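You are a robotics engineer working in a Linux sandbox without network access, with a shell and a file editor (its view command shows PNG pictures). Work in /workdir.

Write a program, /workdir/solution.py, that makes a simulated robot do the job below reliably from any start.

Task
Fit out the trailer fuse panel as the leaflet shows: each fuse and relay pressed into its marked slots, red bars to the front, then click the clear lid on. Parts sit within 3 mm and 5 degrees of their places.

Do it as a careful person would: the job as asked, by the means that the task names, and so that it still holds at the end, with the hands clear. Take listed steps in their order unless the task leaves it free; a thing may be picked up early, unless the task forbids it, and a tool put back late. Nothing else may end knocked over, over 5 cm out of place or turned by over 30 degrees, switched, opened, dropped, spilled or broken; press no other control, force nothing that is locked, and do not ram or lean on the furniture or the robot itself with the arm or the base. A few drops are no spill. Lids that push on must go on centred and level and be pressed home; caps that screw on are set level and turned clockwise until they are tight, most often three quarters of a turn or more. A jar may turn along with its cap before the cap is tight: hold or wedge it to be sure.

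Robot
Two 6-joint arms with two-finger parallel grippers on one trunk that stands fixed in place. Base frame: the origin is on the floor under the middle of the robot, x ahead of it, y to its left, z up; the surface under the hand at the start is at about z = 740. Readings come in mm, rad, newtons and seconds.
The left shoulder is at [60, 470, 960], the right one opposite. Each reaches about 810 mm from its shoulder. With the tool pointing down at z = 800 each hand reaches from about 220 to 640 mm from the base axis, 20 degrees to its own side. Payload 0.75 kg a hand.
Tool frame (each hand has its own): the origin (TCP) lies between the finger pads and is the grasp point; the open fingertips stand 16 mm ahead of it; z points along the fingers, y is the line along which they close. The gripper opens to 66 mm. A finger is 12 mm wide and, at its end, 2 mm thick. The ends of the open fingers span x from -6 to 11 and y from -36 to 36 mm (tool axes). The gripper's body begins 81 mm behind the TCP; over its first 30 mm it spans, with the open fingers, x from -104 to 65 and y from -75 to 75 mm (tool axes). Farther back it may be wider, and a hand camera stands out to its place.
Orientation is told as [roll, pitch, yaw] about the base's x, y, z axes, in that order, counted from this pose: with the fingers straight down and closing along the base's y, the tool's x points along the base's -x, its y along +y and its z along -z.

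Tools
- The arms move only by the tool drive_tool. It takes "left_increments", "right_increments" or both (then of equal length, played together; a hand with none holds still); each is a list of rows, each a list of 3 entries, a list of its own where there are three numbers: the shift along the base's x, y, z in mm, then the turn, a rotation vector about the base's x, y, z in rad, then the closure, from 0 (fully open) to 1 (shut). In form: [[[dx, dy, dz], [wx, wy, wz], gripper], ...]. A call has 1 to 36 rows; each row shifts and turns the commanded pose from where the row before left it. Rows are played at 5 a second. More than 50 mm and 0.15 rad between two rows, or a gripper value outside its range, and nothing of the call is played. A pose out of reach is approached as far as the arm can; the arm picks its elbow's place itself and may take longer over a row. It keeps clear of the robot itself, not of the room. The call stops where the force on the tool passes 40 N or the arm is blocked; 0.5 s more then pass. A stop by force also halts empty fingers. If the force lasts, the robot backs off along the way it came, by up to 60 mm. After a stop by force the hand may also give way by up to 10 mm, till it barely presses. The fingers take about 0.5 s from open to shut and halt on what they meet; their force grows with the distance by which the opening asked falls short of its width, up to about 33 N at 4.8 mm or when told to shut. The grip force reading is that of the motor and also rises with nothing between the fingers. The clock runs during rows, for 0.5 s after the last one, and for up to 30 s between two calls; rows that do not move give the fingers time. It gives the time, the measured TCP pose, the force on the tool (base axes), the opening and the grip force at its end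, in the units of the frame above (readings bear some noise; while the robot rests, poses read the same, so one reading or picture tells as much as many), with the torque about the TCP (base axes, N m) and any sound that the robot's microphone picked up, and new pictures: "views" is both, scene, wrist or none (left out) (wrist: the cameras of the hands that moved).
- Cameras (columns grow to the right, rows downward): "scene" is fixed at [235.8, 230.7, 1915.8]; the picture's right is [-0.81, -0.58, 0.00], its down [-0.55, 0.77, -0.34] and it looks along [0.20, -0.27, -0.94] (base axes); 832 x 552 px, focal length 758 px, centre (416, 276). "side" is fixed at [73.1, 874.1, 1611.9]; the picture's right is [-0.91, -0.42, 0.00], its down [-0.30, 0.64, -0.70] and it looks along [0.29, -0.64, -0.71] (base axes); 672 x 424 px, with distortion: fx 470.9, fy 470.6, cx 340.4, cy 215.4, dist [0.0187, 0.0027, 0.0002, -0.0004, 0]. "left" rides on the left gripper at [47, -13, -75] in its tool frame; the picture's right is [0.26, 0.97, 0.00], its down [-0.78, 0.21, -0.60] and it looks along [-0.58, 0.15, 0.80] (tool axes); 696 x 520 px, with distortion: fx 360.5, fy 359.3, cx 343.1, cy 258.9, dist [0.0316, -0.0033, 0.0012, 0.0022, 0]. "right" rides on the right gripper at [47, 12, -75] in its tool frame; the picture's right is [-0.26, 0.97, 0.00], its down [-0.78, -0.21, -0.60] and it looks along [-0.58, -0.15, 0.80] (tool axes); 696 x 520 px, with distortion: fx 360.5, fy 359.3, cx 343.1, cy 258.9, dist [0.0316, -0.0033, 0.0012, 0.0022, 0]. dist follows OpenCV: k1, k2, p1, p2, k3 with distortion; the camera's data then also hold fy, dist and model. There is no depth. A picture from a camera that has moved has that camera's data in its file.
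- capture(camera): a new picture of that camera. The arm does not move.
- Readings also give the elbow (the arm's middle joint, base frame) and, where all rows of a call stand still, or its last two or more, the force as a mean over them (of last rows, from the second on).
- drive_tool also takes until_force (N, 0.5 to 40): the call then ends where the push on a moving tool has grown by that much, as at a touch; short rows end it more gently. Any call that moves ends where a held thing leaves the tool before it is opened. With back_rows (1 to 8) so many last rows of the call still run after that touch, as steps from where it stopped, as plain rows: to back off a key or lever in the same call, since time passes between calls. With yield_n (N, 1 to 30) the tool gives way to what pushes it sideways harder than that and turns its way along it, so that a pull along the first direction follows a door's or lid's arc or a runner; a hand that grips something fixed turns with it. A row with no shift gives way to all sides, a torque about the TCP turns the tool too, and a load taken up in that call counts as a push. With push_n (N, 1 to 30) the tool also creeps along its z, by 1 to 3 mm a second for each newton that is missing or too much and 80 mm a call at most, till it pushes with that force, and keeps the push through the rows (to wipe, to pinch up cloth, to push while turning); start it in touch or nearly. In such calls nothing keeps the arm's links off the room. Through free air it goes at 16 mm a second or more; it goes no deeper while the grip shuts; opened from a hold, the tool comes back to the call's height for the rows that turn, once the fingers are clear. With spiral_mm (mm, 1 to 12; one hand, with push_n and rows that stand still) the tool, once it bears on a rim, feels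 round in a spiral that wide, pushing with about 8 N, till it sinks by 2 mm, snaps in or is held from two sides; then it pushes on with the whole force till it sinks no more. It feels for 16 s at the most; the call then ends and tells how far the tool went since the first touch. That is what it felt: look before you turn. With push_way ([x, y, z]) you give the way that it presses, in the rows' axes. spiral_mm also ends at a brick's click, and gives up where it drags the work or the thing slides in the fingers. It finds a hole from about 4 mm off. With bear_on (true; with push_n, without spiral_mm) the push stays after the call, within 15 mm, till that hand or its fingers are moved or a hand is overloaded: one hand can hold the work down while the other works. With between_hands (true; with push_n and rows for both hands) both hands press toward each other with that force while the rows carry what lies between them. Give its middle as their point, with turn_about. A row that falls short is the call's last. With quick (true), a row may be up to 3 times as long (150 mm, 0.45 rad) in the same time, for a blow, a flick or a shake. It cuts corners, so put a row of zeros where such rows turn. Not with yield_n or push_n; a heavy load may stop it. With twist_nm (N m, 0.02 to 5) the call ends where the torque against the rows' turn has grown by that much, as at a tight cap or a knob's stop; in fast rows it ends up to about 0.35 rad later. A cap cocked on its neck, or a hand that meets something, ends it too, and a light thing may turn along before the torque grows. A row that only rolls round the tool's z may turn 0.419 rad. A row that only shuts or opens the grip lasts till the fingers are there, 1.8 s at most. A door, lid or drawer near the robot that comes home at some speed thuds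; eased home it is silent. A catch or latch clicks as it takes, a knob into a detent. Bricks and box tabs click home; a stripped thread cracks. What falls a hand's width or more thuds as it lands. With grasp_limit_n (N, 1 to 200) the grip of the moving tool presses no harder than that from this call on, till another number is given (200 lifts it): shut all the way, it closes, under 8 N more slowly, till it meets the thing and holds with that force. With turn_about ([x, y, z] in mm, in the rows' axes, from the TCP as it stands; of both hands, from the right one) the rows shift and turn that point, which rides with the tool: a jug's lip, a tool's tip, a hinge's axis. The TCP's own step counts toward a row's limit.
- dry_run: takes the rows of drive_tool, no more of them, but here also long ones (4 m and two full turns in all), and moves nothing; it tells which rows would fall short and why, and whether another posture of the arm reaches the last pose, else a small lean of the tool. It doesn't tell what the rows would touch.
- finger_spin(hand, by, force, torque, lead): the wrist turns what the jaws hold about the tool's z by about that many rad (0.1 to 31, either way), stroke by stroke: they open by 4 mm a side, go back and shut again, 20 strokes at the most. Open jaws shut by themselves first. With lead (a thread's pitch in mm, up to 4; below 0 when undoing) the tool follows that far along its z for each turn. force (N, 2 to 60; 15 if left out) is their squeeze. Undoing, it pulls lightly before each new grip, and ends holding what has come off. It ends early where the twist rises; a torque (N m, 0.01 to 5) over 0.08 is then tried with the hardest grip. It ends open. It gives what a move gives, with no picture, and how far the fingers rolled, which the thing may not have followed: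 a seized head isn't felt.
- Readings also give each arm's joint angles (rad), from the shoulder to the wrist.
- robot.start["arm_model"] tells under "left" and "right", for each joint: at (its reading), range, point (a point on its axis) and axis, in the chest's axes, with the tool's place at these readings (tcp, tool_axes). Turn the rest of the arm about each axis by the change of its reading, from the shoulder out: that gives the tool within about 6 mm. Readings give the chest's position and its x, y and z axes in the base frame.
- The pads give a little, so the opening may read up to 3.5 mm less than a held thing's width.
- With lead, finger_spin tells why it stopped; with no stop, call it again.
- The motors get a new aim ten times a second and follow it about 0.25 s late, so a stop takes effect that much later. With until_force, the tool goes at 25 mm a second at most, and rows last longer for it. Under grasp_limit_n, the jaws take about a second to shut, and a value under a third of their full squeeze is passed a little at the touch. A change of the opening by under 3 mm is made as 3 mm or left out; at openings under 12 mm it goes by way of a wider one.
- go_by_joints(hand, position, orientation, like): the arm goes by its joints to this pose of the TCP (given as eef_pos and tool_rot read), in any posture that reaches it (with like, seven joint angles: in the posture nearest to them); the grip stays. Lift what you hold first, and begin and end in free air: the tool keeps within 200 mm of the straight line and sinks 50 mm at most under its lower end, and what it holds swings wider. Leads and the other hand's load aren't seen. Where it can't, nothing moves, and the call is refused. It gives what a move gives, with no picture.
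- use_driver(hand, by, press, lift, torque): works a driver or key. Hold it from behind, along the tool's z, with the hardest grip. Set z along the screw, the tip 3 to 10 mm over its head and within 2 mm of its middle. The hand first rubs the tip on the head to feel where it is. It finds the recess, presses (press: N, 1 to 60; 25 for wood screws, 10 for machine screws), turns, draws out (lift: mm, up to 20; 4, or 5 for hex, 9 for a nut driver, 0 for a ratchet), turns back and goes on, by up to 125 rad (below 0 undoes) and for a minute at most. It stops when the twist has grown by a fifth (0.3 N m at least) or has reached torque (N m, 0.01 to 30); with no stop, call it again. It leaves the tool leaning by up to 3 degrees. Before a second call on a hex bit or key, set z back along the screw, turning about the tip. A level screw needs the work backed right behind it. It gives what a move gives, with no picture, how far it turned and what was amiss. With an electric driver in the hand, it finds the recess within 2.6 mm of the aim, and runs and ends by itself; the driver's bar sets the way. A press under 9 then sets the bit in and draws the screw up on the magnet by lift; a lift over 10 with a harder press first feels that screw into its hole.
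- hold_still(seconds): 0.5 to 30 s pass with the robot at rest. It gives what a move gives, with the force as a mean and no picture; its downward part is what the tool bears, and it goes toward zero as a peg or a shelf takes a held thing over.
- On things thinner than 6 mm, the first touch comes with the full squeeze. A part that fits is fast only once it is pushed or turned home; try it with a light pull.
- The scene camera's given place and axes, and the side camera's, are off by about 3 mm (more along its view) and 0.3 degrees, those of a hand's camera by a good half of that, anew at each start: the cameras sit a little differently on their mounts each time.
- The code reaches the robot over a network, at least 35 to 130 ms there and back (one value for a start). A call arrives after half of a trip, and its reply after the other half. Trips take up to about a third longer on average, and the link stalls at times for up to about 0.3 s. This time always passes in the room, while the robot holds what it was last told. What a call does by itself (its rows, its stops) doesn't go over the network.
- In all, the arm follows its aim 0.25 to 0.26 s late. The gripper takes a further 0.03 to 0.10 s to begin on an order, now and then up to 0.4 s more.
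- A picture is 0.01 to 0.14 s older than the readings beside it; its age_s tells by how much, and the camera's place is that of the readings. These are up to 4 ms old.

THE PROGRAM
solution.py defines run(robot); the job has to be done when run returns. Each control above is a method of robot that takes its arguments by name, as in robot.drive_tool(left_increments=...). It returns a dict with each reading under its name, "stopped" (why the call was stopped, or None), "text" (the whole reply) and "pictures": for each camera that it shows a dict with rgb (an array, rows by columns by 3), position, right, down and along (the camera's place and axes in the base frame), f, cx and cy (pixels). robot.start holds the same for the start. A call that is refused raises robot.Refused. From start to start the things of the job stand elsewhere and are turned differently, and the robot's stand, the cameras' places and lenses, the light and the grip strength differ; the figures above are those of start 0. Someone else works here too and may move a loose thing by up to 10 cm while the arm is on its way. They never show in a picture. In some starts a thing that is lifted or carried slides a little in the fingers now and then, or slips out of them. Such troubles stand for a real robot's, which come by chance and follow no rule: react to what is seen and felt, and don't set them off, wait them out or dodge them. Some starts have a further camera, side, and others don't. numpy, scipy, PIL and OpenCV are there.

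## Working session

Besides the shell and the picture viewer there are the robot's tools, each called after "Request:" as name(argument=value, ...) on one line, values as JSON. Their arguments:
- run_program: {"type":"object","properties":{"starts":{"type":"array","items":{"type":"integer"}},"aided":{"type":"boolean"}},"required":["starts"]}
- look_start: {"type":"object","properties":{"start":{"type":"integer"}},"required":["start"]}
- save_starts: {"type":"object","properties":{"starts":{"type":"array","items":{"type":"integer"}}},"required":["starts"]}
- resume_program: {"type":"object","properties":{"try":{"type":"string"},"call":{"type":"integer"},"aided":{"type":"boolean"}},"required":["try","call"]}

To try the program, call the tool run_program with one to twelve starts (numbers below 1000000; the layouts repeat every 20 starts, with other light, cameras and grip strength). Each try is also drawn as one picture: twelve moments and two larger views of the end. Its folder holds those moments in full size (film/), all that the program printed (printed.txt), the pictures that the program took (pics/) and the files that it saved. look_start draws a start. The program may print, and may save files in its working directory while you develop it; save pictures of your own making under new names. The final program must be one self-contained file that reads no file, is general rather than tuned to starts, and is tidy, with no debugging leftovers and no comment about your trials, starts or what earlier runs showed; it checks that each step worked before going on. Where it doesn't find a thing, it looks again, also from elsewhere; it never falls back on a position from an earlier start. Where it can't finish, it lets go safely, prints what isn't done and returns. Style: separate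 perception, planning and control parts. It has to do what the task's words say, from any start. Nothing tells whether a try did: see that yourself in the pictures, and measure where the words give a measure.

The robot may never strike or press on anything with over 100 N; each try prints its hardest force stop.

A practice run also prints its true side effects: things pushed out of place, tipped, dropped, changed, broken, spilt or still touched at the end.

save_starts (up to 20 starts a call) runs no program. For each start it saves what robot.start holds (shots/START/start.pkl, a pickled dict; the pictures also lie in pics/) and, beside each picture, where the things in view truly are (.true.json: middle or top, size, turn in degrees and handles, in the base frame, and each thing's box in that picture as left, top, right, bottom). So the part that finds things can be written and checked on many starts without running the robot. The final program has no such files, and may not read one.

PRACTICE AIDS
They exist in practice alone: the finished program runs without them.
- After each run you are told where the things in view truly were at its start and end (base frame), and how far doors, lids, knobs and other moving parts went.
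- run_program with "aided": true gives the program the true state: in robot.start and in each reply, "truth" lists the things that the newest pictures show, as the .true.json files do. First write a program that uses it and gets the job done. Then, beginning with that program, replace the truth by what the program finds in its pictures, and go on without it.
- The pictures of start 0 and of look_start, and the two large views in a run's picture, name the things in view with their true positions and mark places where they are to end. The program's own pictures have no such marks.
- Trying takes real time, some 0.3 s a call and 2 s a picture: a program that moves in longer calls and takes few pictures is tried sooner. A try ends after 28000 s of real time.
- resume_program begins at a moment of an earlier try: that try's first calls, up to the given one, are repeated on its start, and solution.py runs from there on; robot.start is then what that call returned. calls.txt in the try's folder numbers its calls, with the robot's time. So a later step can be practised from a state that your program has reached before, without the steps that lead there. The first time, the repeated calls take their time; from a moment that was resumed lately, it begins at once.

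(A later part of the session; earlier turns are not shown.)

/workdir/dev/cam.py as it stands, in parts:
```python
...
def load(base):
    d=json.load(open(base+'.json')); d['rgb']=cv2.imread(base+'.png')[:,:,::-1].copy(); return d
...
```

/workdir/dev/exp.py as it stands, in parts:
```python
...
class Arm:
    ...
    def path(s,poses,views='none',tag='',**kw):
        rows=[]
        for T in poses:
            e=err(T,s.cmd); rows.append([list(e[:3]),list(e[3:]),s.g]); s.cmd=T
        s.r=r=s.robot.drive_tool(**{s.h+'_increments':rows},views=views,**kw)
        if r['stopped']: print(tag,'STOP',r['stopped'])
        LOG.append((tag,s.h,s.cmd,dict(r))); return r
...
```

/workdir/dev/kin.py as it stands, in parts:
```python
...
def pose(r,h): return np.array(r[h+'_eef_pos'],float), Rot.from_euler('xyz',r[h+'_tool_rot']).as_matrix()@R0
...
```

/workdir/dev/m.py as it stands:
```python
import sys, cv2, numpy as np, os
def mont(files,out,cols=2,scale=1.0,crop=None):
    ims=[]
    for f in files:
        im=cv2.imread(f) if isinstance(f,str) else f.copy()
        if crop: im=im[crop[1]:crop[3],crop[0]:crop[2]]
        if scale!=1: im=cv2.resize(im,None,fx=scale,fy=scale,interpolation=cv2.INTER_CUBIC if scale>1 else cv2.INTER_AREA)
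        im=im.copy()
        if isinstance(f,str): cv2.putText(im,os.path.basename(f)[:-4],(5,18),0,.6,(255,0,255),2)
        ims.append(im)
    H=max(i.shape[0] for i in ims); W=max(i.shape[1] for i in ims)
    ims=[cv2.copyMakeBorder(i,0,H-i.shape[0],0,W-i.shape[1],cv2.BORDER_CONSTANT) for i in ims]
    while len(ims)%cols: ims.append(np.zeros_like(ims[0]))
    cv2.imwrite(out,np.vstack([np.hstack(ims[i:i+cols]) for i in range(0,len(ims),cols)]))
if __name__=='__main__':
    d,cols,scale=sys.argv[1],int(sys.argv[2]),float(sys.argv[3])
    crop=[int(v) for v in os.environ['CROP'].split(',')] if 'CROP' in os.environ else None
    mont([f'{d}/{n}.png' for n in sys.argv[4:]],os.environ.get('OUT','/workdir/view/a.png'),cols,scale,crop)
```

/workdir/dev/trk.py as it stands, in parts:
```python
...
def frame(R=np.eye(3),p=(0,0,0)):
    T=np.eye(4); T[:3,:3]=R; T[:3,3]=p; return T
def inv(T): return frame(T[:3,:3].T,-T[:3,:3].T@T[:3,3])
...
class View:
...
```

View /workdir/view/a.png

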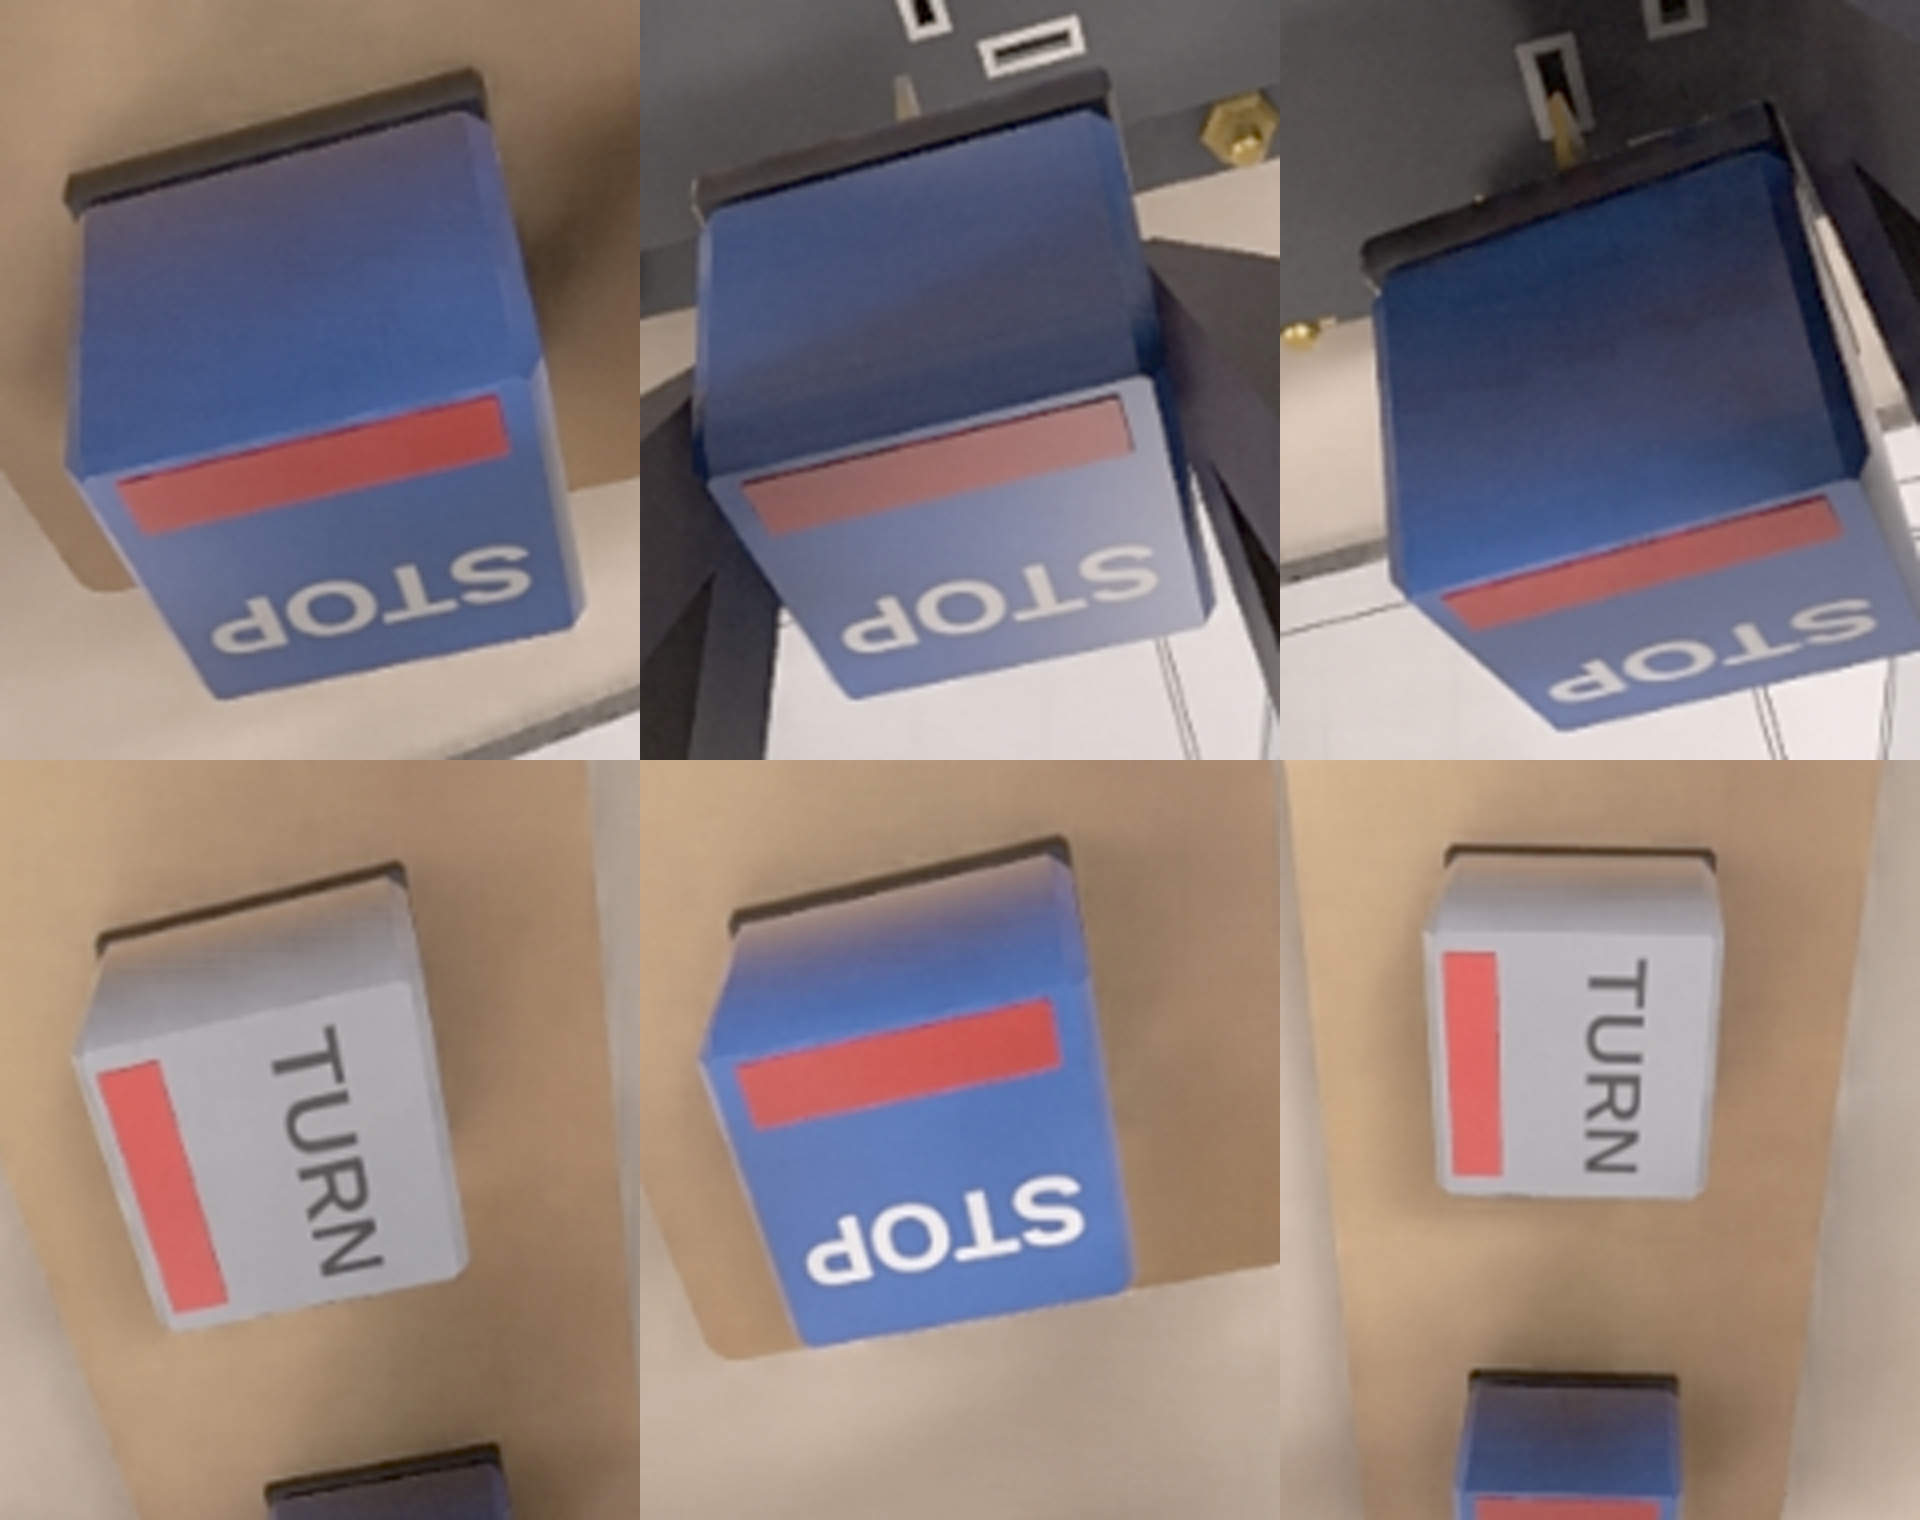

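```bash
cd /workdir; python3 - <<'EOF'
import sys; sys.path.insert(0,'dev')
from m import mont
import cv2,numpy as np
def g(f,c=None,s=1.,gam=.6):
    im=cv2.imread(f)
    if c: im=im[c[1]:c[3],c[0]:c[2]]
    im=((im/255.)**gam*255).astype(np.uint8); return cv2.resize(im,None,fx=s,fy=s,interpolation=cv2.INTER_CUBIC)
P='runs/003_start3/pics/'
mont([g(P+n+'.png',s=.92) for n in ('003_right','005_right','024_right','026_right','057_left','060_left','061_left','063_left','064_left')],'view/a.png',3)
EOF
```

```text
(no output)
```

View /workdir/view/a.png

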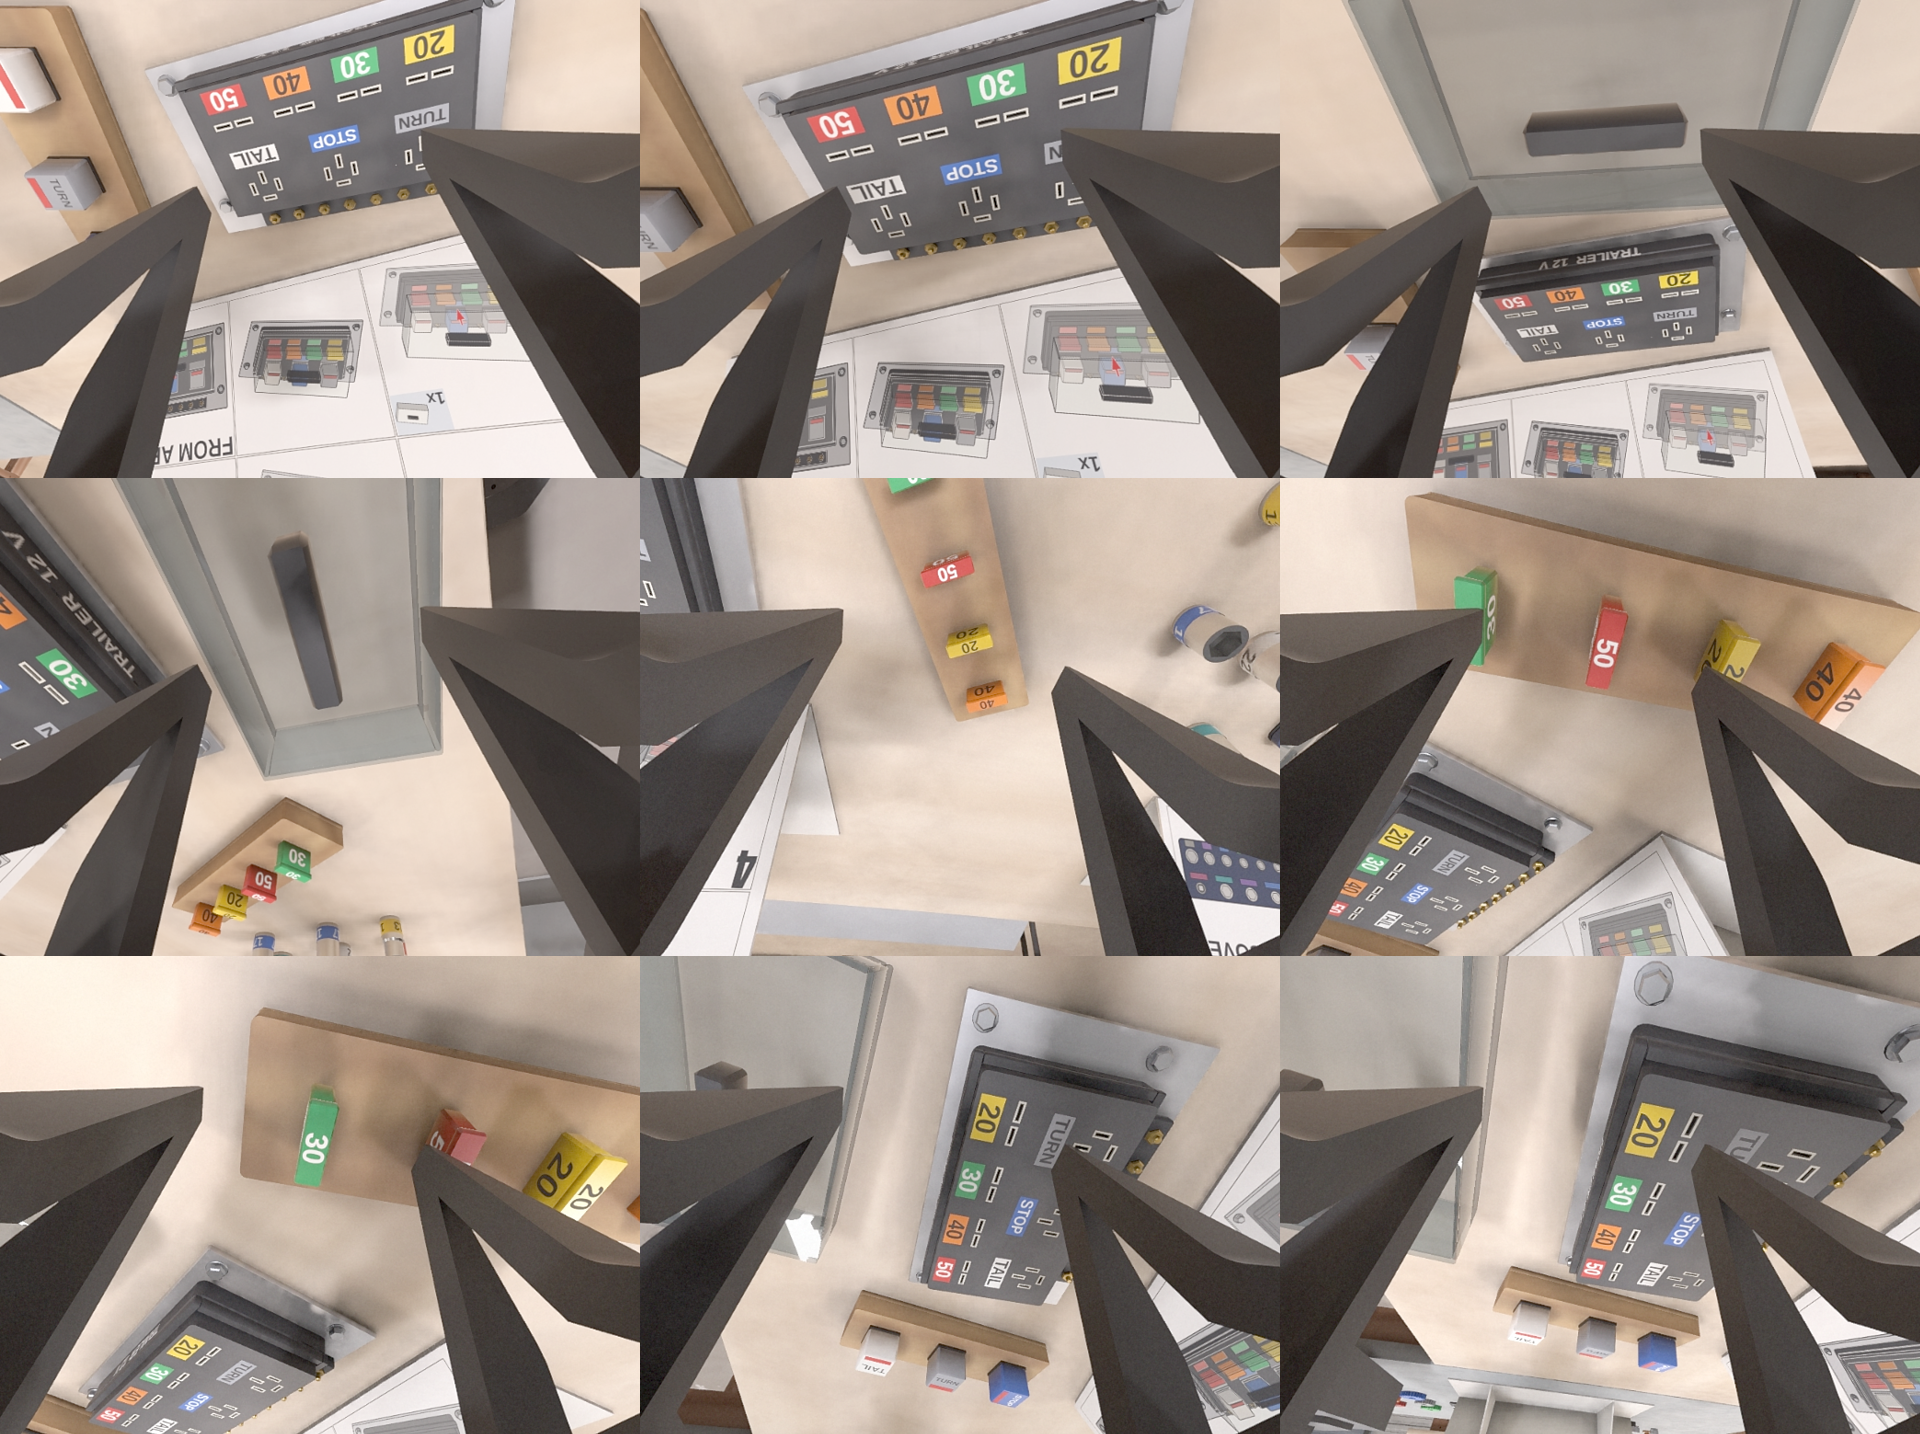

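```bash
cd /workdir; python3 - <<'EOF'
import pickle,numpy as np,sys
sys.path.insert(0,'dev')
from exp import *
for s in (0,1,2,3,7,13):
    st=pickle.load(open(f'shots/{s}/start.pkl','rb'))
    for h in ('left','right'):
        p=st['pictures'][h]; v=View(p); M=inv(frame(*pose(st,h)[::-1]))@v.pose
        print(s,h,M[:3,3],M[:3,2],M[:3,0],p['rgb'].shape,p['f'],p['cx'],p['cy'],p.get('dist'))
    print(st['chest position'], list(st['pictures']), st['pictures']['scene']['rgb'].shape)
print({k:v for k,v in p.items() if k!='rgb'}); print(st['arm_model']['left'])
EOF
python3 - <<'EOF'
import sys; sys.path.insert(0,'/workdir/dev')
from m import mont
import cv2
mont([cv2.resize(cv2.imread(f'/workdir/shots/{s}/pics/000_scene.png'),(390,260),interpolation=cv2.INTER_AREA) for s in range(20)],'/workdir/view/a.png',5)
EOF
```

```text
0 left [ 47.01 -11.84 -75.34] [-0.58  0.15  0.8 ] [0.26 0.97 0.  ] (520, 696, 3) 360.5 343.1 258.9 [ 0.03 -0.    0.    0.    0.  ]
0 right [ 47.12  13.08 -75.07] [-0.58 -0.15  0.8 ] [-0.26  0.97  0.  ] (520, 696, 3) 360.5 343.1 258.9 [ 0.03 -0.    0.    0.    0.  ]
[-0.1, 0.1, 960.1] ['scene', 'right', 'left', 'side'] (552, 832, 3)
1 left [ 47.33 -11.75 -75.42] [-0.58  0.15  0.8 ] [ 0.26  0.97 -0.  ] (520, 696, 3) 360.5 343.1 258.9 [ 0.03 -0.    0.    0.    0.  ]
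1 right [ 47.67  12.67 -74.96] [-0.58 -0.15  0.8 ] [-0.26  0.97  0.  ] (520, 696, 3) 360.5 343.1 258.9 [ 0.03 -0.    0.    0.    0.  ]
[0.0, -0.1, 960.0] ['scene', 'right', 'left', 'side'] (552, 832, 3)
2 left [ 46.64 -12.   -75.39] [-0.58  0.15  0.8 ] [ 0.25  0.97 -0.  ] (520, 696, 3) 360.5 343.1 258.9 [ 0.03 -0.    0.    0.    0.  ]
2 right [ 46.68  12.74 -75.15] [-0.58 -0.15  0.8 ] [-0.26  0.97 -0.  ] (520, 696, 3) 360.5 343.1 258.9 [ 0.03 -0.    0.    0.    0.  ]
[0.2, -0.0, 959.8] ['scene', 'right', 'left', 'side'] (552, 832, 3)
3 left [ 47.4  -13.28 -75.62] [-0.58  0.15  0.8 ] [0.26 0.97 0.  ] (520, 696, 3) 360.5 343.1 258.9 [ 0.03 -0.    0.    0.    0.  ]
3 right [ 46.78  12.06 -75.05] [-0.58 -0.15  0.8 ] [-0.26  0.97  0.  ] (520, 696, 3) 360.5 343.1 258.9 [ 0.03 -0.    0.    0.    0.  ]
[0.0, 0.0, 959.8] ['scene', 'right', 'left', 'side'] (552, 832, 3)
7 left [ 46.63 -13.2  -75.11] [-0.58  0.15  0.8 ] [0.26 0.97 0.  ] (520, 696, 3) 360.5 343.1 258.9 [ 0.03 -0.    0.    0.    0.  ]
7 right [ 46.87  12.38 -75.24] [-0.58 -0.15  0.8 ] [-0.26  0.97  0.  ] (520, 696, 3) 360.5 343.1 258.9 [ 0.03 -0.    0.    0.    0.  ]
[0.1, -0.1, 960.0] ['scene', 'right', 'left', 'side'] (552, 832, 3)
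13 left [ 46.5  -12.92 -75.56] [-0.58  0.16  0.8 ] [ 0.26  0.97 -0.  ] (520, 696, 3) 360.5 343.1 258.9 [ 0.03 -0.    0.    0.    0.  ]
13 right [ 46.55  12.36 -75.07] [-0.58 -0.15  0.8 ] [-0.26  0.97 -0.  ] (520, 696, 3) 360.5 343.1 258.9 [ 0.03 -0.    0.    0.    0.  ]
[0.1, -0.1, 960.0] ['scene', 'right', 'left', 'side'] (552, 832, 3)
{'position': array([ 452.9, -457.5, 1020.4]), 'right': array([ 0.25,  0.97, -0.01]), 'down': array([ 0.79, -0.2 ,  0.58]), 'along': array([ 0.56, -0.15, -0.82]), 'f': 360.5, 'cx': 343.1, 'cy': 258.9, 'fy': 359.3, 'dist': array([ 0.03, -0.  ,  0.  ,  0.  ,  0.  ]), 'model': 'radial', 'age_s': 0.045}
{'at': [0.99711, 0.72361, 0.0, 0.81873, 0.0007, 1.6263, 0.99274], 'range': [[-3.05433, 3.05433], [-1.81514, 1.22173], [0.0, 0.0], [0.03491, 3.10669], [-3.05433, 3.05433], [-1.8326, 2.19911], [-3.05433, 3.05433]], 'point': [[60.0, 470.0, -48.0], [60.0, 470.0, 0.0], [60.0, 470.0, 0.0], [192.0, 265.7, 185.4], [300.6, 97.8, 191.0], [354.8, 13.8, 193.9], [353.2, 16.2, 89.2]], 'axis': [[0.0, 0.0, -1.0], [0.8399, 0.5428, 0.0], [0.0, 0.0, 0.0], [0.8399, 0.5428, 0.0], [-0.5426, 0.8395, -0.0283], [0.8399, 0.5428, -0.0006], [0.0153, -0.0225, 0.9996]], 'slides': [False, False, False, False, False, False, False], 'tcp': [351.8, 18.3, -5.8], 'tool_axes': [[-0.9999, 0.0035, 0.0145], [0.0038, 0.9997, 0.0224], [-0.0145, 0.0225, -0.9996]]}
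```

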